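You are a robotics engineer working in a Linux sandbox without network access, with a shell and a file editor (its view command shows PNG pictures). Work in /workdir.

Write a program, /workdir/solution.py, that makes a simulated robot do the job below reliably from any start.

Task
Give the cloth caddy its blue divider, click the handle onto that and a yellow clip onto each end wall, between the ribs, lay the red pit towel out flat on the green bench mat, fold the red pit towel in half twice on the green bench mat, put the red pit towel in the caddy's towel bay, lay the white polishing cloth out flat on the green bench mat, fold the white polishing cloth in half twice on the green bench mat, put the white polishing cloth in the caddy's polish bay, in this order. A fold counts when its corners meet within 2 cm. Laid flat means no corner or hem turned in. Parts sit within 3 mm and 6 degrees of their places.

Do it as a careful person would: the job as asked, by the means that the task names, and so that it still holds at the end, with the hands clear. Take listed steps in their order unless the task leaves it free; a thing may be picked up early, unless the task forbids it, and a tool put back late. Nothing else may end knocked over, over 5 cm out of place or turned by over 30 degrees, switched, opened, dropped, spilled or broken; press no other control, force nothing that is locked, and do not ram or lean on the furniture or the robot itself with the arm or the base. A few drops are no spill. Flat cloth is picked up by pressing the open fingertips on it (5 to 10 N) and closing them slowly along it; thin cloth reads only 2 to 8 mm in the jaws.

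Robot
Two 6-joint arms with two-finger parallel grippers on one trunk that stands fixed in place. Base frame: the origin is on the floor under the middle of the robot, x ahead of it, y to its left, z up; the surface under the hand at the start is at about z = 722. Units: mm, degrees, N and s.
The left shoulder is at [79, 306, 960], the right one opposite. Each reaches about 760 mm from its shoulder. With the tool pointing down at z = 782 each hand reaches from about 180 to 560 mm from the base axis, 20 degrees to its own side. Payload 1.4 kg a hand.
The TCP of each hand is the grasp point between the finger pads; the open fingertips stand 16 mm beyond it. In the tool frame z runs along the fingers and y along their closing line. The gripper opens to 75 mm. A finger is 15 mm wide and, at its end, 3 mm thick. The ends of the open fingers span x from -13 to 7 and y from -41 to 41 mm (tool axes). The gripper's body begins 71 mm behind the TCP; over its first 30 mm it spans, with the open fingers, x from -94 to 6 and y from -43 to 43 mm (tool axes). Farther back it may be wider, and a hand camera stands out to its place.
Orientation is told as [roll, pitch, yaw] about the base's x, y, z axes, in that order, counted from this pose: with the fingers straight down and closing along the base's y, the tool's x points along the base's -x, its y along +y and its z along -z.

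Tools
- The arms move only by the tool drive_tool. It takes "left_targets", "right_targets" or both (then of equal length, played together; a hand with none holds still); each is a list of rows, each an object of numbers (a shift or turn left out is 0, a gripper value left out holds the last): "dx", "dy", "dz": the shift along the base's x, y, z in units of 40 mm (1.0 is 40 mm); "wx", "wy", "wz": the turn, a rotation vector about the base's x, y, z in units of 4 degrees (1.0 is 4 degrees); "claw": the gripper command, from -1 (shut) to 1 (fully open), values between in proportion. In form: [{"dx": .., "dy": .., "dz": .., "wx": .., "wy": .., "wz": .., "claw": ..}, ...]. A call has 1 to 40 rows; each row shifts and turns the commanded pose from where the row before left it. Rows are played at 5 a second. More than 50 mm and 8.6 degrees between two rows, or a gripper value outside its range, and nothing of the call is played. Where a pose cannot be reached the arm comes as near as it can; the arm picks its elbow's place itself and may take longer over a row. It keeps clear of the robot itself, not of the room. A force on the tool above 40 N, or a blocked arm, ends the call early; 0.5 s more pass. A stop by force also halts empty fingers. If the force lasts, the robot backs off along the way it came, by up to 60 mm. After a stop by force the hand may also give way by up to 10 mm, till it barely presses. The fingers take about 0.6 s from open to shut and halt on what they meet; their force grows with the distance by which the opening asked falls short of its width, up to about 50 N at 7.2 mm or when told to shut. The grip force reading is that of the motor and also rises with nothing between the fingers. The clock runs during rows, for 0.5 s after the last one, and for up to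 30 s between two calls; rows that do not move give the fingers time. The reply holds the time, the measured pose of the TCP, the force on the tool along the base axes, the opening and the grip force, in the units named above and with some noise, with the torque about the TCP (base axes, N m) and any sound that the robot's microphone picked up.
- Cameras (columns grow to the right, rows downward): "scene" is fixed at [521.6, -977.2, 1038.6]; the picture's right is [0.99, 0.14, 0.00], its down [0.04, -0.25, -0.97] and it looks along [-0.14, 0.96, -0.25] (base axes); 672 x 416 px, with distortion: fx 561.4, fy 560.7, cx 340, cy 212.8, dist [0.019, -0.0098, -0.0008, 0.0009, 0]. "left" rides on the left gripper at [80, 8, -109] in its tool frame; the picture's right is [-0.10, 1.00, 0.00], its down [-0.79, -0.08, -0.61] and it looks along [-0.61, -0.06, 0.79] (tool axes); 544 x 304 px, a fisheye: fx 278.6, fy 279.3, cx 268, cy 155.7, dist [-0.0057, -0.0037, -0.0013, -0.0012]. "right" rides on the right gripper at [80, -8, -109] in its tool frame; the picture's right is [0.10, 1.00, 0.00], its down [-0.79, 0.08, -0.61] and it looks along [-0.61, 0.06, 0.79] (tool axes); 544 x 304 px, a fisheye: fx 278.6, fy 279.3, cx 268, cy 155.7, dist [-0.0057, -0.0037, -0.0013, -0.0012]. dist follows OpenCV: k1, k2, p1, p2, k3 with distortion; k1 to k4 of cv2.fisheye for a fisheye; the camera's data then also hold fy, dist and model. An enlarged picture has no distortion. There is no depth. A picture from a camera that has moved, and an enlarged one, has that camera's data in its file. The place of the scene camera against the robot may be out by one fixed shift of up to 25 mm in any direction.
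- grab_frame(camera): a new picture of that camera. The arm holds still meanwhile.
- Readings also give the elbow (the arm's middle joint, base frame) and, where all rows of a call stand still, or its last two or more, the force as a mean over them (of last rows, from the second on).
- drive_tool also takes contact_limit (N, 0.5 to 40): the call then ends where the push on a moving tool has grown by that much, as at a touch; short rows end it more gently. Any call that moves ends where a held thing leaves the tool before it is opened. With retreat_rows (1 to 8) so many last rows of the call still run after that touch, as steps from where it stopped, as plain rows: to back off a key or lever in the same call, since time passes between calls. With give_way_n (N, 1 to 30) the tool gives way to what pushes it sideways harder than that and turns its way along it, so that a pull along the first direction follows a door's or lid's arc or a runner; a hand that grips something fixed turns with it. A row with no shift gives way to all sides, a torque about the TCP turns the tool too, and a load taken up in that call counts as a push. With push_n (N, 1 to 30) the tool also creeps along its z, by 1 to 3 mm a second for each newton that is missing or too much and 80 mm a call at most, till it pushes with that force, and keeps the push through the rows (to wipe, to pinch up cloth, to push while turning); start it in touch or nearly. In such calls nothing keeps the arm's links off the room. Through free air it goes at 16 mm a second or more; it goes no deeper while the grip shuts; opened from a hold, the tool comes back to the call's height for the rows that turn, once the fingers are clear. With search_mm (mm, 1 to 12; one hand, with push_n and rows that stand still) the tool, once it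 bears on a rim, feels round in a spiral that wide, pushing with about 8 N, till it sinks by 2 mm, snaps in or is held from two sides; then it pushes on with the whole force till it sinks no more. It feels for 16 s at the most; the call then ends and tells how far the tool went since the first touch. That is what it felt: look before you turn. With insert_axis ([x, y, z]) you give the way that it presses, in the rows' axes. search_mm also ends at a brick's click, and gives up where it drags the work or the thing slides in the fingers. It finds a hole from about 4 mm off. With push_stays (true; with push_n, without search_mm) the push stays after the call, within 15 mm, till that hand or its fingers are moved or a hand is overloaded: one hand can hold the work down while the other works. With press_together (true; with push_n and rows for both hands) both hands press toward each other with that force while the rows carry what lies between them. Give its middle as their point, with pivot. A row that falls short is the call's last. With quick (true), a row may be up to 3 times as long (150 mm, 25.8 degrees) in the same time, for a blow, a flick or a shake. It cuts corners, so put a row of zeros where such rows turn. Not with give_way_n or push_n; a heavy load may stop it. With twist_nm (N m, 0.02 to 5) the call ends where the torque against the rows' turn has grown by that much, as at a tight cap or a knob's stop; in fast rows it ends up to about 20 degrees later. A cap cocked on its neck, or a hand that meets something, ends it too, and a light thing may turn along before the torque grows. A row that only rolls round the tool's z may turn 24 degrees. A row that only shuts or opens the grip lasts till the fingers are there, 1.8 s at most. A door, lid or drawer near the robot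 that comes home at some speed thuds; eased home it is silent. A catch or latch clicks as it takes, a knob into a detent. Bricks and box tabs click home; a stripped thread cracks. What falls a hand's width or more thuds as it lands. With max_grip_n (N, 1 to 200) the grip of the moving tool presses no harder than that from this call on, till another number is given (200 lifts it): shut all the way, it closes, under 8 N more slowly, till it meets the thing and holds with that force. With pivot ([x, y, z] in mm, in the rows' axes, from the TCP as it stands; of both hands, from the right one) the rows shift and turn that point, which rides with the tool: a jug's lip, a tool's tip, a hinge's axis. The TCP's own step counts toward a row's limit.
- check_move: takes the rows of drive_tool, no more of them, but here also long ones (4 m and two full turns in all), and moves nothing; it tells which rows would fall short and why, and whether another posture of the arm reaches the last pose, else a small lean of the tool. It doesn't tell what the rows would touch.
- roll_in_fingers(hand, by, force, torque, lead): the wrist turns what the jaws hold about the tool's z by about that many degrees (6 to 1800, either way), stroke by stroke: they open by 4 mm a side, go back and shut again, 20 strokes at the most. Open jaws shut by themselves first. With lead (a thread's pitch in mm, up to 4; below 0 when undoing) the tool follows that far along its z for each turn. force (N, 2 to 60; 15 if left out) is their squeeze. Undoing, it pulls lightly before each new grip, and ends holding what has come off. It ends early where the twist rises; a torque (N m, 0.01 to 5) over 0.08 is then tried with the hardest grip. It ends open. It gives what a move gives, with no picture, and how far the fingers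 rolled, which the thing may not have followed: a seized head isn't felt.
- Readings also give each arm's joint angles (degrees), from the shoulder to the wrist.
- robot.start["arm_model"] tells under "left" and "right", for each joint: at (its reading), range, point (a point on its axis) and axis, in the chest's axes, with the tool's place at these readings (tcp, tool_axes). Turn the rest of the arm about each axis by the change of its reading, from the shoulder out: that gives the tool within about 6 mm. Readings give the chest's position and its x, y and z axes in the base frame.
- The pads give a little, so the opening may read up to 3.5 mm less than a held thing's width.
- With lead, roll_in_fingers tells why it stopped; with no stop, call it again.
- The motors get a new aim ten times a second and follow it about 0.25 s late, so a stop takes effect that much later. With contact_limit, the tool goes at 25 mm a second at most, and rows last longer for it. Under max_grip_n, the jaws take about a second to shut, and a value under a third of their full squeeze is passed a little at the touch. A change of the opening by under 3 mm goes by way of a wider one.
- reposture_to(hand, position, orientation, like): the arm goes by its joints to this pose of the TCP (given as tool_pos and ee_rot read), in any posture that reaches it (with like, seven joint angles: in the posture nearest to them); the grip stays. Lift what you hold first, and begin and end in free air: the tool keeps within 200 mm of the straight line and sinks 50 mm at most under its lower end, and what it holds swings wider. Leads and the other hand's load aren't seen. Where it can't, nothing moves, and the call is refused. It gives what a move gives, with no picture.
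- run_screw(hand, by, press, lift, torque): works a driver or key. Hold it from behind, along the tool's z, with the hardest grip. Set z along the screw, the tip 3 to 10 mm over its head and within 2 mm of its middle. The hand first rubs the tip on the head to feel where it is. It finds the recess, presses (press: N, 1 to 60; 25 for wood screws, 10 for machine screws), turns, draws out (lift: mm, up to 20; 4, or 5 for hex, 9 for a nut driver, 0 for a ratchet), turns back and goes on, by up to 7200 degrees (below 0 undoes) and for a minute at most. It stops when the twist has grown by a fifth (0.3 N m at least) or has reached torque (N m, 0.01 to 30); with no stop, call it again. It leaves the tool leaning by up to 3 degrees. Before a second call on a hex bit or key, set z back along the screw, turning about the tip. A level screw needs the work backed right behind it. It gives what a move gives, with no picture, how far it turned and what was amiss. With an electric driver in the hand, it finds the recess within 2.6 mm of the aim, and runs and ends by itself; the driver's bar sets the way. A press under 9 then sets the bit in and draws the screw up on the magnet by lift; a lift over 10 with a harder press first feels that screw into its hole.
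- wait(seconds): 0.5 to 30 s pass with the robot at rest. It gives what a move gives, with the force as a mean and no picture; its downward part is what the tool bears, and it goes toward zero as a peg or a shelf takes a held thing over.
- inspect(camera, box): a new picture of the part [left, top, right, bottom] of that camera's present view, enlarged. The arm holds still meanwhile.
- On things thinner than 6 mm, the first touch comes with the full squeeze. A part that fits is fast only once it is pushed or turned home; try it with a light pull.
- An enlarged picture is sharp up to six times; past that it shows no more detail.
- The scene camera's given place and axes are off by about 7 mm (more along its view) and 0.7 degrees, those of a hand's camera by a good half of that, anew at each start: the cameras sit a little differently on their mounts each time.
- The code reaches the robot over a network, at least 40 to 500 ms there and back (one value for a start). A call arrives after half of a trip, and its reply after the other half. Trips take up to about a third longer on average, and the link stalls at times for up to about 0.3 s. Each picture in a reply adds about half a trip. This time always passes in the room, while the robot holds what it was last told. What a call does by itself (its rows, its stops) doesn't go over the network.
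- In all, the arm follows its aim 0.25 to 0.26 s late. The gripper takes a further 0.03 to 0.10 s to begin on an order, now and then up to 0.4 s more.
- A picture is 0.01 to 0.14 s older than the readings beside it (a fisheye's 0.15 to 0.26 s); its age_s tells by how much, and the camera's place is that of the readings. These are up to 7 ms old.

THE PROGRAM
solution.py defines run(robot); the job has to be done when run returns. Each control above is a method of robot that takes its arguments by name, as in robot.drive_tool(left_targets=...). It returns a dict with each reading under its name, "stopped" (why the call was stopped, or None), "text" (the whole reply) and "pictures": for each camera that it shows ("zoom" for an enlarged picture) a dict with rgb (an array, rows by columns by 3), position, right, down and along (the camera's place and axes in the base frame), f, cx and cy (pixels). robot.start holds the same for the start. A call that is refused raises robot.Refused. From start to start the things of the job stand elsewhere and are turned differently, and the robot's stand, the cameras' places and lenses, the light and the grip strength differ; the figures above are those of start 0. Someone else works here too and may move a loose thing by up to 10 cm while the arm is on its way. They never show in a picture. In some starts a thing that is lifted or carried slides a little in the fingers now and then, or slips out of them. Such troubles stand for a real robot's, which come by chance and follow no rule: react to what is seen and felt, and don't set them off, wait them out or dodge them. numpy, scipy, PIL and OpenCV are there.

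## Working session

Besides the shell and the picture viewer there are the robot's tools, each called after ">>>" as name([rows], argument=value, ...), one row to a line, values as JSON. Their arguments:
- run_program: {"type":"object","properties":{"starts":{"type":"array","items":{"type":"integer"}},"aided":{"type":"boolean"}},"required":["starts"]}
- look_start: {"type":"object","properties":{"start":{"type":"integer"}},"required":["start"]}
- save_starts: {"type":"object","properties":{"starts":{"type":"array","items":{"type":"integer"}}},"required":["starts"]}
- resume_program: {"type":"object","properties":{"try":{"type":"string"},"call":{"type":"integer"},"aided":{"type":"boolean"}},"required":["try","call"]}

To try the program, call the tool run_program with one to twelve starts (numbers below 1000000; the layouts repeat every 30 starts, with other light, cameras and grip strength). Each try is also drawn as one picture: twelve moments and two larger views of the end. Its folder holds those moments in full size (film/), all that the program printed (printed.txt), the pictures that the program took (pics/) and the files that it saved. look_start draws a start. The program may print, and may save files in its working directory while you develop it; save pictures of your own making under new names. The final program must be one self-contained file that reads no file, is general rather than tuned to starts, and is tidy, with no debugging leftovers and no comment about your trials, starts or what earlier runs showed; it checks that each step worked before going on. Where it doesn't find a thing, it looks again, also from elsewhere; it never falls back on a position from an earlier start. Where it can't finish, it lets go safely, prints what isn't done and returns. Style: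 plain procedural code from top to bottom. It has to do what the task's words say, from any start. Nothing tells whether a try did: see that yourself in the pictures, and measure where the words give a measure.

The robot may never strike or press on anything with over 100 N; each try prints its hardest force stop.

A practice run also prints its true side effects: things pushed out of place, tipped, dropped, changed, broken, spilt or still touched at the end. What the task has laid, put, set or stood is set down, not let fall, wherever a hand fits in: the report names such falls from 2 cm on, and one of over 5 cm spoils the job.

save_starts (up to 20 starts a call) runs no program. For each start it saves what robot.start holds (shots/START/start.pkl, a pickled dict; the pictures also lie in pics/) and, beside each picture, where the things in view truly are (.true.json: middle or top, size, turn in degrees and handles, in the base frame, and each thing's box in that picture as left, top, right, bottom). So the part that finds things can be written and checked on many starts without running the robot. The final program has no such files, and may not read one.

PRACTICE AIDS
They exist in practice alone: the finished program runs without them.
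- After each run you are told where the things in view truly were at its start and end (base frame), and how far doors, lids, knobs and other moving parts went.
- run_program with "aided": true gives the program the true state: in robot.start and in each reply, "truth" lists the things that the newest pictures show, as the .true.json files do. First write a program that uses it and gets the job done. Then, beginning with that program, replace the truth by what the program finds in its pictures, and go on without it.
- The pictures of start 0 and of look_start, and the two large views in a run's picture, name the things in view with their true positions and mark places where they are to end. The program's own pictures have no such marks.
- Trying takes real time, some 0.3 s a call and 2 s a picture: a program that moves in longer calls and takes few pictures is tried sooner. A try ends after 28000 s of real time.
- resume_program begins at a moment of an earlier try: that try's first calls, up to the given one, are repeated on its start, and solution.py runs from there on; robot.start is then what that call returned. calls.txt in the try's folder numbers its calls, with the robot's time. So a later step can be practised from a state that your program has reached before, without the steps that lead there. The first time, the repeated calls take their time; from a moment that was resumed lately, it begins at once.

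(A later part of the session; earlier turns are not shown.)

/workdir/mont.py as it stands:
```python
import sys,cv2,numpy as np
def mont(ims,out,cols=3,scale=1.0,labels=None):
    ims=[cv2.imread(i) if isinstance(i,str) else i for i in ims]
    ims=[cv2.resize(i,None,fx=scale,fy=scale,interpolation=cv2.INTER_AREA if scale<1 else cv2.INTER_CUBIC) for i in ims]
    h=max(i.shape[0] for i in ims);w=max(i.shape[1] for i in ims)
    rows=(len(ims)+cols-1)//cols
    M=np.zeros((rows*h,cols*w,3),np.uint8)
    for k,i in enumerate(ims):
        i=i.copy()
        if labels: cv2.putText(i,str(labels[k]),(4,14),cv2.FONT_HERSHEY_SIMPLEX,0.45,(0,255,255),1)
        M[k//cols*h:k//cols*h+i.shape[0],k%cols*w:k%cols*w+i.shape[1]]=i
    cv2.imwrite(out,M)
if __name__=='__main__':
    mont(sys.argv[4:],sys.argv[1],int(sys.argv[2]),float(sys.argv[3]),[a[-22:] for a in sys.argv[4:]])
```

```bash
cd /workdir; cat src/y_begin.py src/dbg.py src/e13.py; cat t68.py; cat mk.sh
```

```text
def begin(robot):
    S.clear()
    S.update(robot=robot, reply=robot.start, command={}, goal={}, lead={}, trim={}, push={}, fitted=[], held={}, snaps=0, squeeze=200, adrift=set(),
             queue={hand: [] for hand in SIDE}, calibration=np.r_[ARM_GUESS, ARM_GUESS, np.zeros(6)],
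             covariance=np.diag(np.r_[ARM_SPREAD, ARM_SPREAD, np.ones(6)] ** 2))
    S['claw'] = {hand: opening(hand) for hand in SIDE}
    S['mount'] = {hand: compose(invert(reading(hand)), picture_pose(robot.start['pictures'][hand])) for hand in SIDE}
    S['lens'] = {key: robot.start['pictures']['right'][key] for key in ('f', 'cx', 'cy')}
    for hand in SIDE:
        forget_command(hand)


import pickle, time, os, threading, traceback, sys
cv2.setNumThreads(1)
np.set_printoptions(suppress=True,linewidth=200,precision=1,floatmode='fixed')
LOG=[];VIEWS=[];TRUTH={};T0=time.time()
START=int(os.getcwd().split('start')[-1].split('_')[0])
def log(*a):
    with open('log.txt','a') as f: print(len(LOG),*[round(x,2) if isinstance(x,float) else {k:round(float(y),2) for k,y in x.items()} if isinstance(x,dict) else x for x in a],file=f)
class Spy:
    def __init__(s,robot): s.r=robot;s.start=robot.start;s.Refused=robot.Refused;s.note(robot.start)
    def note(s,r):
        for n in {t['name'] for t in r.get('truth',[])}: TRUTH[n]=[t for t in r['truth'] if t['name']==n]
    def __getattr__(s,name):
        def f(**k):
            t=time.time();r=getattr(s.r,name)(**k);s.note(r)
            d={a:b for a,b in r.items() if a!='pictures'}
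            who='>'.join(x.name for x in traceback.extract_stack()[:-1] if x.name in globals() and x.name not in('run','main','play','look'))
            LOG.append((name,k,d,dict(S['command']),who,time.time()-t,{h:goal(h) for h in SIDE},S['calibration'].copy()))
            if 'left_tool_pos' in r:
                x=[l for l in r['text'].split('\n') if l and not l.startswith(('left_','right_','chest','time','left joints','right joints','stops so'))]
                if x and not all('mean' in l for l in x): log('TEXT',who,x)
            return r
        return f
def note(*a): log(*a)
NAMES={'clip':'yellow label clip','handle':'carrying handle','divider':'blue divider'}
def true_part(name,near):
    c=TRUTH['cloth caddy'][0];C=(np.array(c['centre'])*FLAT,yaw(c['yaw']+90))
    t=min(TRUTH[NAMES[name]],key=lambda t:length(local(C,t['centre'])-near))
    return local(C,t['centre']),t['yaw']-c['yaw']-90,t.get('tilt')
def note_part(views,name,pose,share):
    for v in views: v.setdefault('parts',[]).append((name,pose))
    q=compose(invert(frame('caddy')),pose);x=[q[0]]
    if NAMES[name] in TRUTH: p,a,t=true_part(name,q[0]);x=['err',q[0]-p,wrap(bearing(q[1][:,0])-a,180),'tilt',t,np.degrees(np.arccos(min(1,q[1][2,2])))]
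    log('fit',name,share,*x)
def note_truth(what,name,seat,felt):
    x=[]
    if NAMES[name] in TRUTH: p,a,t=true_part(name,seat[0]);x=['true',p-seat[0],wrap(a-90,180),t]
    log(what,name,'felt',felt,*x)
def note_carries(cs):
    for c in cs: log('carry',c['hand'],c['name'],'cost',c['cost'],'w',c['width'],'tilt',np.degrees(np.arcsin(-c['grip'][1][2,0])),place(c['grip'],TIP),c['target'][0])
_look=look
def look(hand,box=AHEAD):
    v=_look(hand,box);v['call']=len(LOG);v['who']=LOG[-1][4];v['gap']=opening(hand);v['tools']={h:tool(h) for h in SIDE}
    flush();VIEWS.append(v);return v
def flush():
    for i,v in enumerate(VIEWS):
        if 'rgb' in v and i<len(VIEWS)-2: VIEWS[i]={a:b for a,b in v.items() if a not in('rgb','hidden')}
    if VIEWS: VIEWS[-1].setdefault('cal',S['calibration'].copy())
def dump():
    flush();pickle.dump((LOG,[{a:b for a,b in v.items() if a not in('rgb','hidden')} for v in VIEWS],{k:v for k,v in S.items() if k not in('robot','reply')}),open('log.pkl','wb'))
def run(robot):
    def dog(): log('WATCHDOG'); dump(); os._exit(3)
    t=threading.Timer(LIMIT,dog); t.daemon=True; t.start()
    try: main(Spy(robot))
    except Exception: log('EXC',traceback.format_exc()[-700:])
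    finally: log('END sim',S['reply']['time_s'],'real',time.time()-T0,'cpu',time.process_time()); dump(); t.cancel()
def offset(): return frame('caddy')[0]-np.array(TRUTH['cloth caddy'][0]['centre'])*FLAT
def own(cloth): return np.array(TRUTH[cloth['name']][0]['own_corners'])+offset()
def note_cloth(cloth,what):
    S['robot'].grab_frame(camera='scene');log_cloth(cloth,what)
def log_cloth(cloth,what):
    t=TRUTH[cloth['name']][0];c=own(cloth)
    log(what,'open',t['lies_open'],'top',t['top_z'],'own',(c-on_mat(0,0)).round().astype(int).tolist(),'d',[int(length((c[i]-c[j])*FLAT)) for i,j in((0,1),(1,2),(2,3),(3,0),(0,2),(1,3))])
def note_shape(cloth,shape):
    S['cloth']=cloth;c,s=four_sides(shape);shape['view']['cloth']=dict(cloth,own=own(cloth),outline=shape['outline'],truth=TRUTH[cloth['name']][0]);shape['view']['pinches']=S['pinched']=[]
    log('SHAPE',shape['open'],shape['whole'],'stray',float(s),sides_of(c));log_cloth(cloth,'  true')
RNG=np.random.default_rng(START)
def rel(p): return (np.array(p)-on_mat(0,0)).round().astype(int).tolist()
def note_pressed(*a): pass
def note_scene(): S['robot'].grab_frame(camera='scene')
def note_pinch(what,ps):
    if what=='shut': S['pinched']+=[(p['inner'],p['outer']) for p in ps]
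    for p in ps:
        h=p['hand'];o=unit((p['outer']-p['inner'])*FLAT);d=tips(h)-p['inner']
        if what=='shut': log(what,h,'open',opening(h),'tilt',round(np.degrees(np.arccos(min(1,-p['pose'][1][2,2])))),'dir',round(bearing(o)),'off',np.array([d@o,np.cross(o,d)[2],tips(h)[2]-724]),'Fz',S['reply'][h+'_wrist_force'][2],S['reply'][h+'_grasp_force'])
    if what!='shut': log(what,[opening(p['hand']) for p in ps],rel(own(S['cloth'])))
def note_held(what,ps,*a): log(what,[(rel(tips(p['hand'])),opening(p['hand'])) for p in ps],'own',rel(own(S['cloth'])),*a)
def note_tips(cloth,ts):
    c=own(cloth)
    for t in ts:
        d=length((c-t['point'])*FLAT);t['id']=int(d.argmin()) if d.min()<24 else -1
    log('tips',[(t['id'],round(float(t['likeness']),1)) for t in ts])
def note_pair(a,b):
    return V.get('oracle',0)*((a['id']>=0)+(b['id']>=0)+2*(min(a['id'],b['id'])>=0 and (a['id']-b['id'])%2)-1)
def note_style(p,line):
    o=unit(p['outer']-p['inner']);w={'along':line,'across':np.cross(line,UP),'diag':p['inward'],'trans':np.cross(p['inward'],UP)}[V['style']]
    return 5*(1-(o@w)**2)
def note_attempt(n,shape):
    if 'draw' in V: V['draw'](n,shape)
def restore(robot,run,call):
    L,_,st=pickle.load(open(f'/workdir/runs/{run}/log.pkl','rb'));S.clear();S.update(st);e=L[call-1]
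    k=max(i for i in range(call) if 'left_tool_pos' in L[i][2])
    for x in L[:call]: robot.note(x[2])
    S.update(robot=robot,reply=L[k][2],command=dict(e[3]),calibration=e[7].copy(),queue={h:[] for h in SIDE},pinched=[],held={})
    S['reply']=robot.wait(seconds=0.5)
    for h in SIDE:
        c=S['command'][h];forget_command(h);S['command'][h]=c;S['claw'][h]=opening(h)
def oc(cloth): return np.array(TRUTH[cloth['name']][0]['own_corners'])
def note_wipe(ps):
    S['pinched']+=[(p['inner'],p['inner']+p['stroke']) for p in ps];log('wipe',[(p['hand'][0],rel(p['inner'])[:2],p['stroke'][:2].round().tolist(),round(np.degrees(np.arccos(min(1,-p['pose'][1][2,2]))))) for p in ps])
def gaps_now(cloth,n):
    c=oc(cloth);d=length((c[:,None]-c)*FLAT)
    return d.max() if n==2 else min(max(d[0,1],d[2,3]),max(d[1,2],d[3,0]))
def note_stroke(n,rests,strokes): log('  rest',n,*[np.array([rests[h]@unit(strokes[h]),np.cross(unit(strokes[h]),rests[h])[2],tips(h)[2]-724]) for h in rests])
MOCK='mock' in os.getcwd()
def note_hems(cloth,top,bot,shape):
    for k in(0,2): look_closer(shape,(top[k]*5+shape['middle'])/6,60)
    u=unit((top[2]-top[0])*FLAT);B=np.c_[np.cross(u,UP),u];o=own(cloth);est=(bot-top)@B;tr=[]
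    T=sorted(V['T'],key=lambda i:o[i]@u);Bo=sorted(set(range(4))-set(T),key=lambda i:o[i]@u);V['order']=[T[0],Bo[0],Bo[1],T[1]]
    for k,t,b in zip((0,2),T,Bo):
        tr.append((o[b]-o[t])@B)
        if V.get('hybrid') and not MOCK: top[k,:2]=o[t,:2];bot[k,:2]=o[b,:2]
    if V.get('hybrid') and not MOCK: bot[1]+=u*((tr[0][1]+tr[1][1])/2-est[1,1])/2
    if MOCK: V['mockn']=V.get('mockn',0)+1;top[:]=bot-np.outer([[25,20,12],[-15,15,5],[5,5,5]][(V['mockn']-1)%3],B[:,0])
    log('HEMS est',*est,'true',*tr)
LIMIT=2250
class Late(Exception): pass
def late(t):
    if time.time()-T0>t or S['reply']['time_s']>t*.5: raise Late()
def draw(n,shape):
    late(1800);S['squeeze']=22
    log('--- op',n,S['reply']['time_s'])
def state(cloth,w,what):
    o=own(cloth)[V['order']];B=np.c_[w,np.cross(w,UP)];q=(o-V.setdefault('o0',o[0]))@B
    log('STACK',what,'gap',round(gaps_now(cloth,2)),*q.round().astype(int),'z',(o[:,2]-724).round().astype(int),TRUTH[cloth['name']][0]['lies_open']);return o,q
def scene_zoom(p,r=80):
    c=S['robot'].start['pictures']['scene'];x=local(picture_pose(c),p);u=x[:2]/x[2]*c['f']+[c['cx'],c['cy']];h=r*c['f']/x[2]
    S['robot'].inspect(camera='scene',box=[int(u[0]-h),int(u[1]-h/2),int(u[0]+h),int(min(415,u[1]+h/2))])
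def stack(cloth,m,w,more=False):
    shape=see_cloth(cloth,m,4);c=four_sides(shape,w)[0];shape['view']['cloth']['order']=list(V['order']);look_closer(shape,(c[3]+c.mean(0))/2,95)
    if more:
        scene_zoom((c[3]+c.mean(0))/2)
        travel('right',sight_pose('right',(2*c[3]+c.mean(0))/3,210,55,10,.3),75);v=look('right',[150,0,394,150]);v['oblique']=own(cloth)
    return shape
def do(cloth,last):
    V.update(tries=10,draw=draw,hybrid=True);S['cloth']=cloth;shape=see_cloth(cloth,on_mat(70,-250));red=cloth['springy']
    for round_ in range(4):
        if round_:
            late(1800);log('===== unfold',S['reply']['time_s']);shape=see_cloth(cloth,work_spot())
            if shape['open']<.7: drag_out(cloth,shape,on_mat(-120,-160));shape=see_cloth(cloth,work_spot())
        try: shape=lay_flat(cloth,shape);log('FLAT')
        except RuntimeError as e:
            log(e);shape=see_cloth(cloth,work_spot())
            if shape['open']<.93: continue
        V.update(wipe=RNG.choice([2,3.5]),short=RNG.choice([0,3]) if red else RNG.choice([-1.5,1]))
        late(1950);log('===== fold',cloth['colour'],S['reply']['time_s'],{k:V[k] for k in('short','wipe')})
        way=frame('mat')[1][:,0];w=-frame('mat')[1][:,1];mid=on_mat(np.clip(410-frame('mat')[0][0],-60,25),8);V['T']=list(np.argsort(own(cloth)[:,0])[:2])
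        if not first_fold(cloth,shape,mid,way): continue
        ok=False
        for again in range(2):
            shape=square_up(cloth,mid,-way);ok=False
            if not shape: break
            T1,B1,B2,T2=V['order'];V['order']=[B2,T2,T1,B1];V.pop('o0',0)
            late(2040);cloth['bite']=RNG.choice([24,32]) if red else RNG.choice([42,49]);V['grasp']=RNG.choice([36,56]);V['comb']=2*V['grasp']-36
            log('===== fold2',S['reply']['time_s'],cloth['bite'],V['grasp']);state(cloth,w,'strip')
            t=fold_over(cloth,shape,w)
            if t is None: continue
            ok=True;state(cloth,w,'fold');comb(cloth,t,w);o,q=state(cloth,w,'comb');m2=t-60*way*0-60*w;shape=stack(cloth,m2,w,True)
            for i in range(2):
                err=(o[:2].mean(0)-o[2:].mean(0))*FLAT
                if length(err)<9 or gaps_now(cloth,2)>70 and not MOCK: break
                late(2100);at=RNG.choice([30,70]);f=RNG.choice([1.5,3.5]);p=at_height(o[2:].mean(0)+at*way-(28 if err@w>0 else 70)*w,MAT_TOP+3.5*cloth['layer'])
                draw_along([p],err.clip(-40,40)+4*red*unit(err),f);o,q=state(cloth,w,'wipe at %d f %.1f'%(at,f));shape=stack(cloth,m2,w)
            if again or gaps_now(cloth,2)>70 and not MOCK or (gaps_now(cloth,2)<=20 or MOCK) and not last: break
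            late(1950);at=RNG.choice([65,100]);o[3]=on_mat(-90,-122) if MOCK else o[3];log('===== wipe back',at)
            draw_along([at_height(o[3]+at*way-16*w,MAT_TOP+3.5*cloth['layer'])],-245*w,2);state(cloth,w,'back')
        if ok and (gaps_now(cloth,2)<45 or MOCK) and (not last or time.time()-T0>1700):
            late(2120);log('===== stow',S['reply']['time_s']);bay=place(frame('caddy'),[BAY[cloth['bay']],0,FLOOR]);stow(cloth,shape,w,bay)
            park('right');travel('left',sight_pose('left',bay,260),75);stagger();look('left');note_cloth(cloth,'stowed');state(cloth,w,'stowed')
            return True
def main(robot):
    begin(robot);survey()
    S['holder']=((on_mat(190,75,30),np.eye(3)),np.array([30.,180,64]))
    S['fitted']=[((np.array([0,0,746.]),yaw(90)),PLATE),((np.array([0,0,777.]),yaw(90)),TAB),((np.array([0,0,788.]),yaw(90)),SIZE['handle'])]
    jobs=[POLISHER,TOWEL][::1 if START%2 else -1]
    try:
        if do(jobs[0],False): late(1600);do(jobs[1],True)
    except Late: log('LATE')
from lib import *
import re
# moving corners relative to the fingertips through fold_over / stow
fn=sys.argv[2]
for d in sorted(glob.glob(f'runs/{sys.argv[1]}_start*')):
    L,Vs=load(d);idx=[i for i,e in enumerate(L) if fn in e[4].split('>')];txt=open(d+'/log.txt').read()
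    for g in np.split(idx,np.where(np.diff(idx)>1)[0]+1) if idx else []:
        c=[v for v in Vs if 'cloth' in v and v['call']<=g[0]+1][-1]['cloth'];n=c['name'];off=c['own'][0]-c['truth']['own_corners'][0]
        oc=lambda i:np.array([t for t in L[i][2]['truth'] if t['name']==n][0]['own_corners'])+off
        g=[i for i in g if 'left_tool_pos' in L[i][2]];h='right' if 'right_targets' in L[g[-1]][1] else 'left'
        def tp(i): S['reply']=L[i][2];S['command']=L[i][3];S['calibration']=L[i][7];return tips(h)
        B=np.c_[-NORTH,-EAST,UP];f=lambda P:''.join('(%d,%d,%d)'%tuple(p) for p in (np.reshape(P,(-1,3))@B).round())
        k=[i for i in g if L[i][4].endswith('pinch_up')];o0=oc(g[0])
        if fn=='stow':
            m=c['order'];print(d[14:],n[0],h,'open',L[k[-1]][2][h+'_opening'],'before',f(o0[m]-tp(k[-2])),'shut',f(oc(k[-2])[m]-tp(k[-2])),*[f(oc(i)[m]-tp(i)) for i in g if i>k[-1]][:-1],sep='\n   ' if 0 else ' ');continue
        m=sorted(np.argsort(-o0[:,1])[:2],key=lambda i:-o0[i,2]);s=sorted(np.argsort(o0[:,1])[:2],key=lambda i:o0[i,2]);p=re.findall(r'\n%d ===== fold2 \S+ (.*)'%g[0],txt)
        print(d[14:],n[0],*p,'tip in',f(tp(k[-2])-o0[m[1]]),'shut',f(oc(k[-2])[m]-tp(k[-2])),L[k[-1]][2]['right_opening'],'end tip',f(tp(g[-2])-o0[s[0]]),'held',f(oc(g[-2])[m]-tp(g[-2])),'final',f(oc(g[-1])[m]-o0[s[0]]))
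#!/bin/bash
# mock runs on two cores
a=();b=();i=0;for s in "$@"; do if ((i%2)); then b+=($s); else a+=($s); fi; i=$((i+1)); done
timeout 560 python3 mock.py "${a[@]}" > /tmp/m1.txt 2>&1 &
timeout 560 python3 mock.py "${b[@]}" > /tmp/m2.txt 2>&1; wait; cat /tmp/m1.txt /tmp/m2.txt | cut -c1-520
```

```bash
cd /workdir; sed -i "s/L\[i\]\[4\].endswith('pinch_up')/L[i][4].endswith('pinch_up>send')/" t68.py; python3 t68.py 020 fold_over; python3 t68.py 020 stow; cat lib.py ed.py
```

```text
150 r 24 36 tip in (44,-19,7) shut (-23,21,1)(-38,17,-4) 8.8 end tip (-25,-22,27) held (-21,25,-10)(-139,76,-28) final (34,-7,1)(-164,54,-1)
151 w 49 36 tip in (36,-37,-4) shut (-18,27,10)(-30,18,0) 3.4 end tip (-48,-35,15) held (4,30,8)(-7,13,8) final (-21,-4,15)(-12,-8,20)
154 r 32 56 tip in (49,-44,7) shut (-44,30,10)(-39,25,4) 9.6 end tip (-28,-32,31) held (-4,45,21)(-23,36,11) final (29,16,0)(16,14,13)
156 r 32 36 tip in (44,-32,3) shut (-28,27,17)(-28,12,3) 9.7 end tip (-59,-35,30) held (0,31,18)(-10,21,13) final (0,-1,16)(-17,-5,19)
156 w 42 56 tip in (33,-56,1) shut (-32,37,5)(-28,42,5) 3.6 end tip (-40,-51,22) held (7,52,0)(-3,45,19) final (3,-7,19)(-13,-4,10)
157 w 49 56 tip in (43,-55,3) shut (-33,39,20)(-35,38,3) 3.5 end tip (-40,-57,21) held (42,39,-11)(-18,44,20) final (5,-10,5)(-11,-6,14)
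157 r 24 36 tip in (59,-25,6) shut (-32,25,4)(-54,26,-6) 5.4 end tip (-20,-7,31) held (-31,21,3)(-111,80,-27) final (-46,17,24)(-134,72,1)
158 r 24 56 tip in (48,-49,6) shut (-40,31,6)(-35,31,-6) 7.7 end tip (-23,-45,29) held (9,45,21)(-15,38,16) final (24,4,0)(5,5,20)
158 r 24 56 tip in (14,-47,6) shut (0,42,25)(-3,28,10) 9.4 end tip (-48,-51,26) held (41,55,17)(20,42,13) final (34,6,0)(21,1,11)
161 w 49 56 tip in (30,-61,4) shut (-24,38,-4)(-26,47,-4) 3.6 end tip (-52,-51,22) held (5,52,9)(-16,52,5) final (-5,-7,12)(-30,0,27)
161 r 24 56 tip in (46,-43,2) shut (-27,45,18)(-19,36,2) 9.7 end tip (-22,-43,25) held (3,47,20)(-4,34,10) final (40,0,-1)(21,-6,16)
167 w 49 56 tip in (34,-60,4) shut (-34,33,4)(-31,39,-1) 3.8 end tip (-55,-46,16) held (-6,26,23)(-18,33,16) final (-6,-20,17)(-42,-6,25)
174 r 24 56 tip in (44,-49,5) shut (-37,39,7)(-31,38,-5) 10.1 end tip (-18,-34,26) held (-8,41,26)(-12,38,14) final (32,17,0)(16,16,17)
174 r 32 56 tip in (42,-51,2) shut (-37,29,10)(-37,39,-4) 6.8 end tip (-27,-48,21) held (-4,39,16)(-19,41,17) final (24,-8,6)(0,6,16)
175 w 42 56 tip in (37,-63,2) shut (-37,42,10)(-33,49,4) 3.4 end tip (-44,-52,25) held (-9,46,30)(-13,54,20) final (-3,7,10)(-19,12,11)
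175 r 32 36 tip in (44,-36,4) shut (-18,17,0)(-6,34,2) 8.8 end tip (-44,-27,30) held (-8,17,10)(-20,23,6) final (14,5,13)(-9,15,20)
179 w 42 56 tip in (35,-53,5) shut (-15,42,27)(-32,43,-5) 3.3 end tip (-40,-54,20) held (6,48,17)(-21,46,-13) final (0,-9,6)(-21,-3,22)
151 w right open 4.9 before (40,29,-4)(40,26,-2)(36,24,2)(41,20,0) shut (39,28,-1)(27,22,-4)(19,19,3)(19,18,-3) (68,6,-151)(5,22,-21)(5,19,-9)(5,15,-11) (28,-24,-10)(13,23,-6)(8,19,-5)(9,13,-7)
156 r right open 11.8 before (32,22,-10)(43,16,-9)(43,16,-1)(28,17,6) shut (28,22,-10)(27,16,-6)(27,11,-1)(13,15,22) (25,17,-169)(6,14,-23)(14,10,-18)(16,20,9) (-24,15,-27)(2,15,-21)(17,11,-14)(15,17,14)
157 w right open 5.9 before (41,33,-4)(43,29,-3)(47,25,-2)(38,30,4) shut (8,22,6)(7,21,10)(9,18,1)(8,21,33) (7,21,0)(7,19,4)(9,16,-4)(13,22,25) (8,22,1)(8,19,6)(10,17,1)(12,21,27)
161 w right open 6.8 before (48,22,-6)(46,28,-6)(54,18,-4)(37,29,10) shut (11,17,-6)(15,23,1)(16,13,-6)(-10,20,35) (4,18,-9)(10,24,-4)(10,15,-8)(1,17,39) (4,18,-8)(10,24,-2)(10,16,-7)(-1,14,40)
175 w right open 4.4 before (41,24,-6)(35,28,-3)(42,27,-5)(32,27,2) shut (13,23,-6)(12,26,5)(16,25,-2)(13,23,10) (3,21,-13)(6,23,-5)(10,14,-10)(5,18,6) (3,22,-13)(5,25,-4)(3,18,-7)(5,18,6)
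import glob,pickle,os,sys,json
from mont import mont
exec(''.join(open(f).read() for f in sorted(glob.glob('/workdir/src/[a-d]_*.py'))))
np.set_printoptions(suppress=True,linewidth=200,precision=1,floatmode='fixed')
def load(D):
    L,V,st=pickle.load(open(D+'/log.pkl','rb'));S.clear();S.update(st);fs=sorted(glob.glob(D+'/pics/*_zoom.png'))
    ins=[i+1 for i,e in enumerate(L) if e[0]=='inspect']
    for v in V: v['file']=fs[ins.index(v['call'])]
    return L,V
def full(v):
    v=dict(v,rgb=cv2.imread(v['file'])[...,::-1].astype(np.float32));S['calibration']=v['cal'].copy()
    v['hidden']=cover(v,place(v['tool'],box_corners([100,130,40],[-42,0,-82])))
    for s in(-1,1): v['hidden']|=cover(v,place(v['tool'],finger_points(v['gap'],s,1.2)))
    return v
def dots(im,v,P,col,r=1):
    for u in project(v,np.reshape(P,(-1,3))):
        if abs(u).max()<2000: cv2.circle(im,tuple((u*8).round().astype(int).tolist()),int(r*8),col,-1,cv2.LINE_AA,3)
def overlay(v):
    v=full(v);im=cv2.imread(v['file'])
    for n,c,e in LANDMARKS: e=placed_edges(frame(n),e);dots(im,v,e[in_sight(v,c,e),0],(0,0,255),.7)
    cv2.drawContours(im,cv2.findContours(np.uint8(v['hidden']),0,1)[0],-1,(255,0,255))
    for n,p in v.get('parts',[]): dots(im,v,placed_edges(p,part_edges(n))[:,0],(255,0,0) if n!='divider' else (0,255,255),.7)
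    return im
import re
def sub(f,a,b,n=1):
    s=open('/workdir/src/'+f).read();assert s.count(a)>=1,(f,a);assert n==0 or s.count(a)==n,(f,a,s.count(a));open('/workdir/src/'+f,'w').write(s.replace(a,b))
def setdef(f,name,new):
    s=open('/workdir/src/'+f).read();m=re.search(r'^def '+name+r'\(.*?\n\n\n',s,re.S|re.M);assert m,name
    open('/workdir/src/'+f,'w').write(s[:m.start()]+(new.strip('\n')+'\n\n\n' if new.strip() else '')+s[m.end():])
```

```bash
cd /workdir; cat src/c_*.py
```

```text
# ---------------------------------------------------------------- finding the parts

SIZE = {'divider': np.array([171.0, 4.0, 62.0]), 'handle': np.array([82.0, 20.0, 20.0]), 'clip': np.array([36.0, 11.0, 18.0])}
COLOUR = {'divider': 'blue', 'handle': 'black', 'clip': 'yellow'}
PLATE, TAB = np.array([171.0, 4.0, 40.0]), np.array([70.0, 4.0, 22.0])
HOLDER = np.array([134.0, 44.0, 16.0])  # the block that the loose divider stands in
BAY = {'polish': -89.0, 'towel': 89.0}


def part_edges(name):
    """A part's edges, drawn in a little for their rounding."""
    if name != 'divider':
        return box_edges(SIZE[name] - 0.55, np.zeros(3), 2.5, 2)
    plate, tab = box_edges(PLATE - 0.55, -11 * UP, 2, 3), box_edges(TAB - 0.55, 20 * UP, 2, 2)
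    free = np.abs(plate[:, 0, 0]) > np.where(plate[:, 0, 2] > 0, 40, 66)
    return np.vstack([plate[free], tab[tab[:, 0, 2] > 12]])


def fit_part(views, name, pose, spread, span, axes=np.eye(3), pivot=None, colour=None):
    """Fits a part's pose to its outline. Spread: how far it may shift along and turn about the given axes.

    Gives the pose and the share of the outline in view that fits."""
    edges, images = part_edges(name), [tint(view, colour or COLOUR[name]) for view in views]
    basis = np.kron(np.eye(2), axes) * spread
    pivot = pose[0] if pivot is None else pivot
    state, fitted, share = np.zeros(7), pose, 0.0  # the seventh: by how much the whole outline looks wider
    for width, scale in narrowing(span):
        matches, outline_count = [], 0
        for view, image in zip(views, images):
            placed = placed_edges(fitted, edges)
            facing = ((view['camera'][0] - placed[:, :1]) * placed[:, 1:]).sum(2) > 0
            outline = (facing[:, 0] != facing[:, 1]) & np.isfinite(sample(image, project(view, placed[:, :1]))[:, 0])
            found, pixels, normals = find_edges(view, image, placed, width)
            matches.append((view, edges[found & outline, 0], pixels[found & outline], normals[found & outline]))
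            outline_count += outline.sum()
        for _ in range(3):
            normal, pull, fitting = np.eye(7), state.copy(), 0
            for view, points, pixels, normals in matches:
                residual, gradient = misfit(view, place(fitted, points), pixels, normals)
                jacobian = np.c_[by_motion(place(fitted, points), gradient, pivot) @ basis, 0.15 * length(gradient)]
                residual += jacobian[:, 6] * state[6]
                weighted = jacobian.T * weights(residual, 2 * scale) * 4
                normal, pull = normal + weighted @ jacobian, pull + weighted @ residual
                fitting += (np.abs(residual) < 2).sum()
            state -= np.linalg.solve(normal, pull)
            motion = basis @ state[:6]
            fitted = pivot + motion[:3] + turn(motion[3:]) @ (pose[0] - pivot), turn(motion[3:]) @ pose[1]
            share = fitting / max(outline_count, 20)
    note_part(views, name, fitted, share)
    return fitted, share


def part_evidence(view, name, grid):
    """How much each point of a grid looks like a part, from -1 to 1."""
    pixels = project(view, grid)
    if name != 'handle':
        return np.sign(sample(tint(view, COLOUR[name]), pixels))
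    light = sample(np.where(view['hidden'], np.nan, view['rgb'].mean(2)), pixels)
    around = cv2.morphologyEx(np.nan_to_num(light), cv2.MORPH_CLOSE, np.ones((35, 35)))
    evidence = np.clip((0.65 - light / (np.minimum(around, np.percentile(np.nan_to_num(light), 80)) + 1)) * 6, -1, 1)
    floor = local(frame('caddy'), sight_crossing(view, grid, FLOOR))
    on_label = (np.abs(np.abs(floor[..., 0] - 20) - 89) < LABEL[0] / 2 + 1) & (np.abs(floor[..., 1]) < LABEL[1] / 2 + 1)
    on_wall = over_caddy(view, grid, RIM, 0) != over_caddy(view, grid, FLOOR, -8)
    evidence[on_label | on_wall] = np.minimum(evidence[on_label | on_wall], 0.3)
    evidence[(sample(tint(view, 'grey'), pixels) < -0.1) | (sample(tint(view, 'not green'), pixels) < -0.1)] = -1
    return evidence


def spot_part(views, name, centre, radius, known):
    """Looks for an upright part around a point on the surface that it stands on. Gives its pose, or None."""
    size = SIZE[name]
    grid = ground(centre + size[2] / 2 * UP, radius, 1.5 if radius < 120 else 3)
    layers = []
    for view in views:
        layers.append(np.nan_to_num(part_evidence(view, name, grid)))
        for other, other_size in known:
            layers[-1][sample(np.float32(cover(view, place(other, box_corners(other_size + 1)))), project(view, grid)) > 0.5] = -0.3
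    pose, score = find_rectangle((np.mean(layers, 0) + np.max(layers, 0)) / 2, grid, size + [0, 16 * (name == 'divider'), 0], 8)
    note('spot', name, score)
    if score < 0.38:
        return None
    pose, share = fit_part(views, name, pose, np.array([8, 8, 0.5, 0.05, 0.05, 8]), 20 if name == 'divider' else 7)
    return pose if share > 0.45 else None


def find_parts(hand, name):
    """Finds the loose parts of one kind. Gives their poses, and the boxes of all loose parts seen near them."""
    polish, towel = (place(frame('caddy'), [BAY[bay], 0, FLOOR]) for bay in ('polish', 'towel'))
    mat = at_height(frame('mat')[0], MAT_TOP)
    places = [(polish, 90, (0, 60)), (polish, 90, (-60, 30)), (mat + [0, 90, 0], 170, (0,)), (towel, 90, (0, 40)), (polish, 200, (0, 60))]
    if name == 'divider':
        places = [(at_height(mat, FLOOR) + [x, y, 0], 200, (0,)) for x, y in ((160, 50), (160, -100), (0, 0), (160, 220))]
    for centre, radius, spins in places:
        views = []
        for spin in spins:
            travel(hand, sight_pose(hand, centre, 170 + 0.7 * radius, spin, 30 * (name == 'divider'), 0.15 + 0.005 * abs(spin)), 75)
            views.append(look(hand))
            caddy_in_place(views[-1])
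        views = [blanked(view, fitted_parts()) for view in views]
        boxes = []
        for kind in ('divider',) if name == 'divider' else ('clip', 'clip', 'handle')[:2 + (name == 'handle')]:
            pose = spot_part(views, kind, centre, radius, boxes + fitted_parts())
            boxes += [(pose, SIZE[kind])] if pose else []
        if any(size is SIZE[name] for _, size in boxes):
            return [pose for pose, size in boxes if size is SIZE[name]], boxes
    raise RuntimeError(f'no loose {name} was found standing upright')


# ---------------------------------------------------------------- choosing a grip

def grips(name):
    """The ways to hold a part: a cost, the tool's pose in the part's frame, and the width between the jaws."""
    if name == 'divider':
        options = [(abs(tilt - 36) / 10, [0, 0, 22], 90, tilt, [1, 0, 8], TAB[0]) for tilt in range(24, 52, 3)]
    else:
        options = [(abs(tilt) / 10 + abs(shift) / 5, [shift, 0, 4], 0, tilt, [1, 0, 8], SIZE[name][1])
                   for tilt in range(-16, 33, 8) for shift in np.arange(-2, 3) * SIZE[name][0] / 8]
    if name == 'clip':
        options += [(2 + abs(tilt) / 10 + depth / 8, [0, 0, 9], 90, tilt, [2.5, 0, TIP[2] - depth], SIZE[name][0])
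                    for tilt in [*range(-24, 32, 8), *range(32, 56, 2)] for depth in ((6, 11, 16) if tilt > 40 else (6,))]
    for cost, point, heading, tilt, pad, width in options:
        rotation = aim(UP, heading, tilt)[1]
        yield cost, (point - rotation @ pad, rotation), width


def hand_points(hand, gap):
    body = np.array([[x, y, -71] for x in np.linspace(-94, 6, 11) for y in np.linspace(-43, 43, 9)])
    camera = place(S['mount'][hand], box_corners([24] * 3, [0, 0, -15]))
    stalk = camera.mean(0) + [[-x, 0, 4] for x in range(0, 90, 6)]
    return np.vstack([finger_points(gap, -1), finger_points(gap, 1), body, camera, (camera[::2] + camera[1::2]) / 2, stalk])


def caddy_walls():
    boxes = [(centre, size) for side in (-1, 1) for centre, size in
             (([0, 90 * side], [368, 8]), ([180 * side, 0], [8, 188]), ([0, 80 * side], [12, 12]))]
    return [(compose(frame('caddy'), (np.r_[centre, TABLE], np.eye(3))), np.r_[size, 2 * (RIM - TABLE)]) for centre, size in boxes]


def clearance(points, boxes):
    room = points[:, 2].min() - TABLE + 2
    for pose, size in boxes:
        beyond = np.abs(local(pose, points)) - size / 2
        room = min(room, (length(np.maximum(beyond, 0)) + np.minimum(beyond.max(1), 0)).min())
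    return room


def awkwardness(hand, pose, points, boxes):
    """A cost that grows as a pose nears the limits of the arm or brings the hand close to something."""
    spare = min(reserve(hand, pose), reserve(hand, raised(pose, 35)) + 5)
    if spare < -5:
        return np.inf
    room = clearance(place(pose, points), boxes)
    if room >= 0 and pose[0][0] < 380:
        room = min(room, *(trunk_room(balls_at(hand, raised(pose, height))) for height in (0, 45)))
    return np.inf if room < 0 else max(0, 16 - spare) ** 2 / 50 + max(0, 9 - room) ** 2 / 5


def either_way(pose):
    return [pose, (pose[0], pose[1] @ yaw(180))]


def choose_carry(hand, name, source, target, loose, seat):
    """The best way for a hand to take a part from one pose to another."""
    best, shapes = {'cost': np.inf}, {}
    around = caddy_walls() + fitted_parts() + [box for box in loose if box[0] is not source]
    for cost, grip, width in grips(name):
        gap = min(75, width + 15)
        if gap not in shapes:
            shapes[gap] = hand_points(hand, gap)
        body = shapes[gap] if grip[1][2, 2] < -0.8 or name == 'divider' else np.vstack([shapes[gap], np.linspace(TIP, S['mount'][hand][0], 20)[2:]])
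        carry = {'hand': hand, 'name': name, 'size': SIZE[name], 'grip': grip, 'width': width, 'gap': gap, 'cost': cost}
        for key, pose, boxes in (('target', target, fitted_parts() if seat else around), ('source', source, around)):
            if carry['cost'] < best['cost']:
                costs = [awkwardness(hand, compose(way, grip), body, boxes) for way in either_way(pose)]
                carry.update({key: either_way(pose)[np.argmin(costs)], 'cost': carry['cost'] + min(costs)})
        if carry['cost'] < best['cost']:
            best = carry
    return best


def choose_carries(hand, name, sources, seat, loose, direct=True):
    """The carries that bring one of the parts to its seat: one, or two with a change of grip on the mat."""
    options = [(0 if direct else np.inf, [choose_carry(hand, name, source, seat, loose, True)]) for source in sources]
    if name != 'divider' and min(extra + carries[0]['cost'] for extra, carries in options) > 12:
        spots = [(at_height(frame('mat')[0], MAT_TOP + SIZE[name][2] / 2) + [x, y, 0], yaw(angle))
                 for x in (-90, -20, 50, 110) for y in (120, 60, 0) for angle in range(0, 180, 20)]
        onward = [choose_carry(hand, name, spot, seat, loose, True) for spot in spots if all(length(spot[0] - box[0][0]) > 65 for box in loose)]
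        options += [(2 + 3 * (helper != hand), [choose_carry(helper, name, source, last['source'], loose, False), last])
                    for last in sorted(onward, key=lambda carry: carry['cost'])[:24] if last['cost'] < np.inf
                    for helper in SIDE for source in sources]
    costs = [extra + sum(carry['cost'] for carry in carries) for extra, carries in options]
    if min(costs) == np.inf:
        raise RuntimeError(f'the {name} stands where it cannot be gripped')
    note_carries(options[np.argmin(costs)][1])
    return options[np.argmin(costs)][1]


# ---------------------------------------------------------------- fitting the parts

ENTRY = {'divider': 40.0, 'handle': 10.0, 'clip': 14.0}  # how far above its seat a part first meets the caddy or the divider
SEARCH = [(0, 0), (0, 0), (-1.8, -1), (1.8, 1), (0, 0), (-1.8, 1.8), (1.8, -1.8), (-3.3, -1.5), (3.3, 1.5), (0, -2.5), (0, 2.5)]


def seat_of(name, end=0):
    height = {'divider': FLOOR + 31, 'handle': FLOOR + 62, 'clip': RIM - 5}[name]
    return compose(frame('caddy'), (np.array([177.5 * end, 0, height]), yaw(90)))


def as_felt(view, pose):
    """Corrects a pose found in a view by what the arm's model is off by there."""
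    return compose(true_pose(view['hand'], view['read'], errors_of(view['hand'])), compose(invert(view['tool']), pose))


def holds(carry):
    return -4.5 < opening(carry['hand']) - carry['width'] < 1.5


def let_go(hand, gap):
    """Opens the hand where it stands and draws it back."""
    relax(hand)
    plan(hand, claw=opening(hand), rows=1)
    plan(hand, claw=gap, rows=2)
    pause(hand, 2)
    back = raised((place(goal(hand), [0, 0, -10]), goal(hand)[1]), 5)
    plan(hand, back, step=8)
    plan(hand, raised(back, 30), step=15)
    if not play():
        plan(hand, raised(back, 30), gap, step=12)
        play()
    S['held'].pop(hand, None)
    loosen('caddy', 2)


def pick(carry):
    """Grips a part and lifts it. Tells whether the hand has it."""
    hand, name = carry['hand'], carry['name']
    depth = SIZE[name][2] / 2 - place(carry['grip'], [7, 0, TIP[2]])[2]
    change_to(hand)
    travel(hand, raised(compose(carry['source'], carry['grip']), depth + 26), carry['gap'])
    for glance in range(4):
        view = look(hand)
        locate(view)
        source, share = fit_part([blanked(view, fitted_parts())], name, carry['source'], np.array([1.5, 1.5, 0.3, 0.1, 0.1, 3]), 12)
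        if share < (0.25 if name == 'handle' else 0.4):
            if not glance:
                return False
            break
        pose = as_felt(view, compose(source, carry['grip']))
        if not glance:
            hover(hand, raised(pose, depth), 9)
        if line_up(hand, raised(pose, depth), tolerance=1.0 if name == 'divider' else 1.7) and glance:
            break
    note_truth('before grip', name, compose(invert(frame('caddy')), source), tips(hand) - place(pose, TIP))
    dip(hand, max(2, tips(hand)[2] - place(pose, TIP)[2] - depth + 2), 2)
    plan(hand, pose, step=5)
    for _ in range(2):
        if not play() or tool(hand)[0][2] - pose[0][2] < 2.2:
            break
        dip(hand, min(7, tool(hand)[0][2] - pose[0][2]), 2)
    arrived = play() and tool(hand)[0][2] - pose[0][2] < min(4.5, depth - 2)
    note('at grip', tips(hand) - place(pose, TIP), S['reply'][hand + '_wrist_force'])
    if arrived:
        plan(hand, claw=carry['width'] - 3, rows=4)
        plan(hand, claw=0, rows=1)
        pause(hand, 1)
        play()
    note('closed', opening(hand))
    if not arrived or not holds(carry):
        let_go(hand, carry['gap'])
        return False
    S['held'][hand] = carry
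    carry['grip'] = carry['picked'] = place(carry['grip'], local(pose, tool(hand)[0]) * [1, 0, 1]), carry['grip'][1]
    plan(hand, raised(pose, 20), step=6)
    plan(hand, raised(pose, 90 if name == 'divider' else 55), step=20)
    play()
    return still_holds(carry)


def still_holds(carry):
    if not holds(carry):
        S['held'].pop(carry['hand'], None)
    return holds(carry)


def lower(hand, pose, force=0.0):
    """Goes down to a pose in short stages for as long as the hand follows. Gives the height that is left."""
    left = tool(hand)[0][2] - pose[0][2]
    for _ in range(8):
        before = left
        plan(hand, raised(pose, max(-1, left - 10)), rows=4, push=-force * UP)
        play()
        left = tool(hand)[0][2] - pose[0][2]
        note('lower', force, tool(hand)[0] - pose[0], S['reply'][hand + '_wrist_force'])
        if left < 1.5 or before - left < 3:
            break
    return left


def measure_hold(carry, view, colour=None):
    """Finds how the part sits in the fingers: as it was picked up, or else slid from where it last showed."""
    for grip, spread in ((carry['picked'], [1.2, 0.7, 0.8, 1, 2, 1]), (carry['grip'], [4, 1, 4, 1.5, 10, 1.5])):
        pose, share = fit_part([view], carry['name'], compose(view['tool'], invert(grip)), np.array(spread), 32,
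                               view['tool'][1], place(view['tool'], [0, 0, 8]), colour)
        if share > 0.42:
            carry['grip'] = compose(invert(pose), view['tool'])
            return


def set_down(carry):
    hand = carry['hand']
    travel(hand, raised(compose(carry['target'], carry['grip']), 20))
    measure_hold(carry, look(hand, FINGERS), 'not green' if carry['name'] == 'handle' else None)
    plan(hand, raised(compose(carry['target'], carry['grip']), -1), step=4)
    play()
    let_go(hand, carry['gap'])


def engaged(carry, pose):
    """Whether the held part has entered its seat, rather than resting on it or passing beside it."""
    off = local(compose(pose, invert(carry['grip'])), compose(tool(carry['hand']), invert(carry['grip']))[0])
    return off[2] < ENTRY[carry['name']] - 4 and abs(off[1]) < 4.5


def line_up_over(carry, seat):
    """Lines the held part up over a seat by sight. Gives the tool's pose for the seat, or None if the caddy had moved away."""
    hand, entry = carry['hand'], ENTRY[carry['name']]
    for glance in range(5):
        view = look(hand, WIDE)
        if not caddy_in_place(view):
            return None
        pose = as_felt(view, compose(compose(frame('caddy'), seat), carry['grip']))
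        if not glance:
            hover(hand, raised(pose, entry), 7)
        if line_up(hand, raised(pose, entry), local(carry['grip'], -carry['size'][2] / 2 * UP)) and glance:
            break
    return pose


def insert(carry):
    """Puts the held part into its seat and lets go of it. Tells whether it got that far."""
    hand, name, entry = carry['hand'], carry['name'], ENTRY[carry['name']]
    seat, snaps = compose(invert(frame('caddy')), carry['target']), S['snaps']
    for index, offset in enumerate(SEARCH):
        if name == 'handle' and index % 4 == 0:  # it is too glossy to be measured against the caddy
            travel(hand, sight_pose(hand, place(frame('mat'), [-50, 60, MAT_TOP]), 200, slant=0.5))
            measure_hold(carry, look(hand, FINGERS), 'not green')
        travel(hand, raised(compose(compose(frame('caddy'), seat), carry['grip']), entry + 16), height=CLEAR + 25 * (name == 'divider'))
        if name != 'handle':
            measure_hold(carry, look(hand, AHEAD if name == 'divider' else FINGERS))
        pose = line_up_over(carry, shifted(seat, np.r_[offset, 0]))
        if not still_holds(carry):
            return False
        if not pose:
            continue
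        note_truth('above', name, seat, tips(hand) - place(pose, TIP) + np.r_[offset, 0])
        dip(hand, tool(hand)[0][2] - pose[0][2] - entry + 6, 4)
        play()
        note_truth('dipped', name, seat, tips(hand) - place(pose, TIP) + np.r_[offset, 0])
        left = lower(hand, pose)
        for force in (5,) if name == 'divider' else (7, 13):
            if engaged(carry, pose) and S['snaps'] == snaps:
                left = lower(hand, pose, force)
                note_truth('pushed', name, seat, tips(hand) - place(pose, TIP))
        if S['snaps'] > snaps or engaged(carry, pose) and left < 12:
            let_go(hand, carry['gap'])
            note_truth('released', name, seat, 0)
            return True
        relax(hand)
        plan(hand, raised(tool(hand), entry + 14 - left), step=8)
        play()
        loosen('caddy', 2)
    raise RuntimeError(f'the {name} does not go into its place')


def press_home(hand, name, part, force):
    """Presses on a part's top with the shut fingers."""
    top = part[0] + SIZE[name][2] / 2 * UP
    poses = [aim(top, heading, tilt) for tilt in range(0, 58, 3) for heading in outward(hand, top) + np.array([0, -15, 15, 30])]
    shape = hand_points(hand, 0)
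    pose = min(poses, key=lambda pose: awkwardness(hand, pose, shape, fitted_parts() if name == 'clip' else []) + 10 * pose[1][2, 2])
    touch = np.array([np.interp(-pose[1][2, 0], [0, 0.2], [1, 6]), 0, TIP[2]])
    pose = top - pose[1] @ touch, pose[1]
    travel(hand, raised(pose, 20), 0)
    hover(hand, pose, 8)
    line_up(hand, pose, touch, 1.2)
    dip(hand, tool(hand)[0][2] - pose[0][2] + 2, 3)
    plan(hand, rows=4, push=-force * UP)
    play()
    note('press', tool(hand)[0] - pose[0], S['reply'][hand + '_wrist_force'])
    plan(hand, rows=2, push=np.zeros(3))
    plan(hand, raised(pose, 40), step=15)
    play()
    loosen('caddy', 2)


def inspect_seat(name, end):
    """Looks at a part's seat from two sides. Gives the part's pose there, or None if it doesn't show."""
    views = []
    change_to('left')
    for spin in (-60, 20):
        travel('left', sight_pose('left', seat_of(name, end)[0], 200, spin, 10), 75)
        views.append(look('left'))
        caddy_in_place(views[-1])
    fits = [fit_part(views, name, raised(seat_of(name, end), lift), np.array([1.5, 1.5, 5, 2, 2, 1]), 7) for lift in (0, 6)]
    pose, share = max(fits, key=lambda fit: fit[1])
    return pose if share > 0.35 else None


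def made_fast(name, end, snaps):
    """Makes sure that an inserted part is home: by its snap, or else by sight and by pressing on it."""
    for force in (10, 16, 22, 0):
        if S['snaps'] > snaps:
            return True
        pose = inspect_seat(name, end)
        if not pose:
            return False
        home = length(pose[0] - seat_of(name, end)[0]) < 2.5 and pose[1][2, 2] > np.cos(np.radians(3 if name == 'divider' else 5))
        if home and (name == 'divider' or not force):
            return True
        if force:
            press_home('left', name, pose, force)
            note_truth('pressed', name, compose(invert(frame('caddy')), seat_of(name, end)), 0)
    return length(pose[0] - seat_of(name, end)[0]) < 4


def clear_way():
    """Moves the loose parts that the divider would land on to the mat."""
    for _ in range(6):
        change_to('left')
        _, loose = find_parts('left', 'handle')
        spans = [local(frame('caddy'), place(pose, box_corners(size)))[:, 0] for pose, size in loose]
        blocking = [box for box, span in zip(loose, spans) if span.min() < 11 and span.max() > -11]
        if not blocking:
            return
        name = 'clip' if blocking[0][1] is SIZE['clip'] else 'handle'
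        carry = choose_carries('left', name, [blocking[0][0]], seat_of(name, name == 'clip'), loose, False)[0]
        if pick(carry):
            set_down(carry)
    raise RuntimeError("a loose part stays in the divider's way")


def mount(hand, name, end=0):
    """Finds a loose part and fits it to the caddy."""
    for _ in range(5):
        change_to(hand)
        sources, loose = find_parts(hand, name)
        if name == 'divider':
            S.setdefault('holder', ((at_height(sources[0][0], TABLE + HOLDER[2] / 2), sources[0][1]), HOLDER))
        carries = choose_carries(hand, name, sources, seat_of(name, end), loose)
        if len(carries) == 2:
            if not pick(carries[0]):
                continue
            set_down(carries[0])
        snaps = S['snaps']
        if pick(carries[-1]) and insert(carries[-1]) and made_fast(name, end, snaps):
            seat = compose(invert(frame('caddy')), seat_of(name, end))
            S['fitted'] += [(raised(seat, -11), PLATE), (raised(seat, 20), TAB)] if name == 'divider' else [(seat, SIZE[name])]
            return
    raise RuntimeError(f'the {name} could not be picked up and fitted')
```

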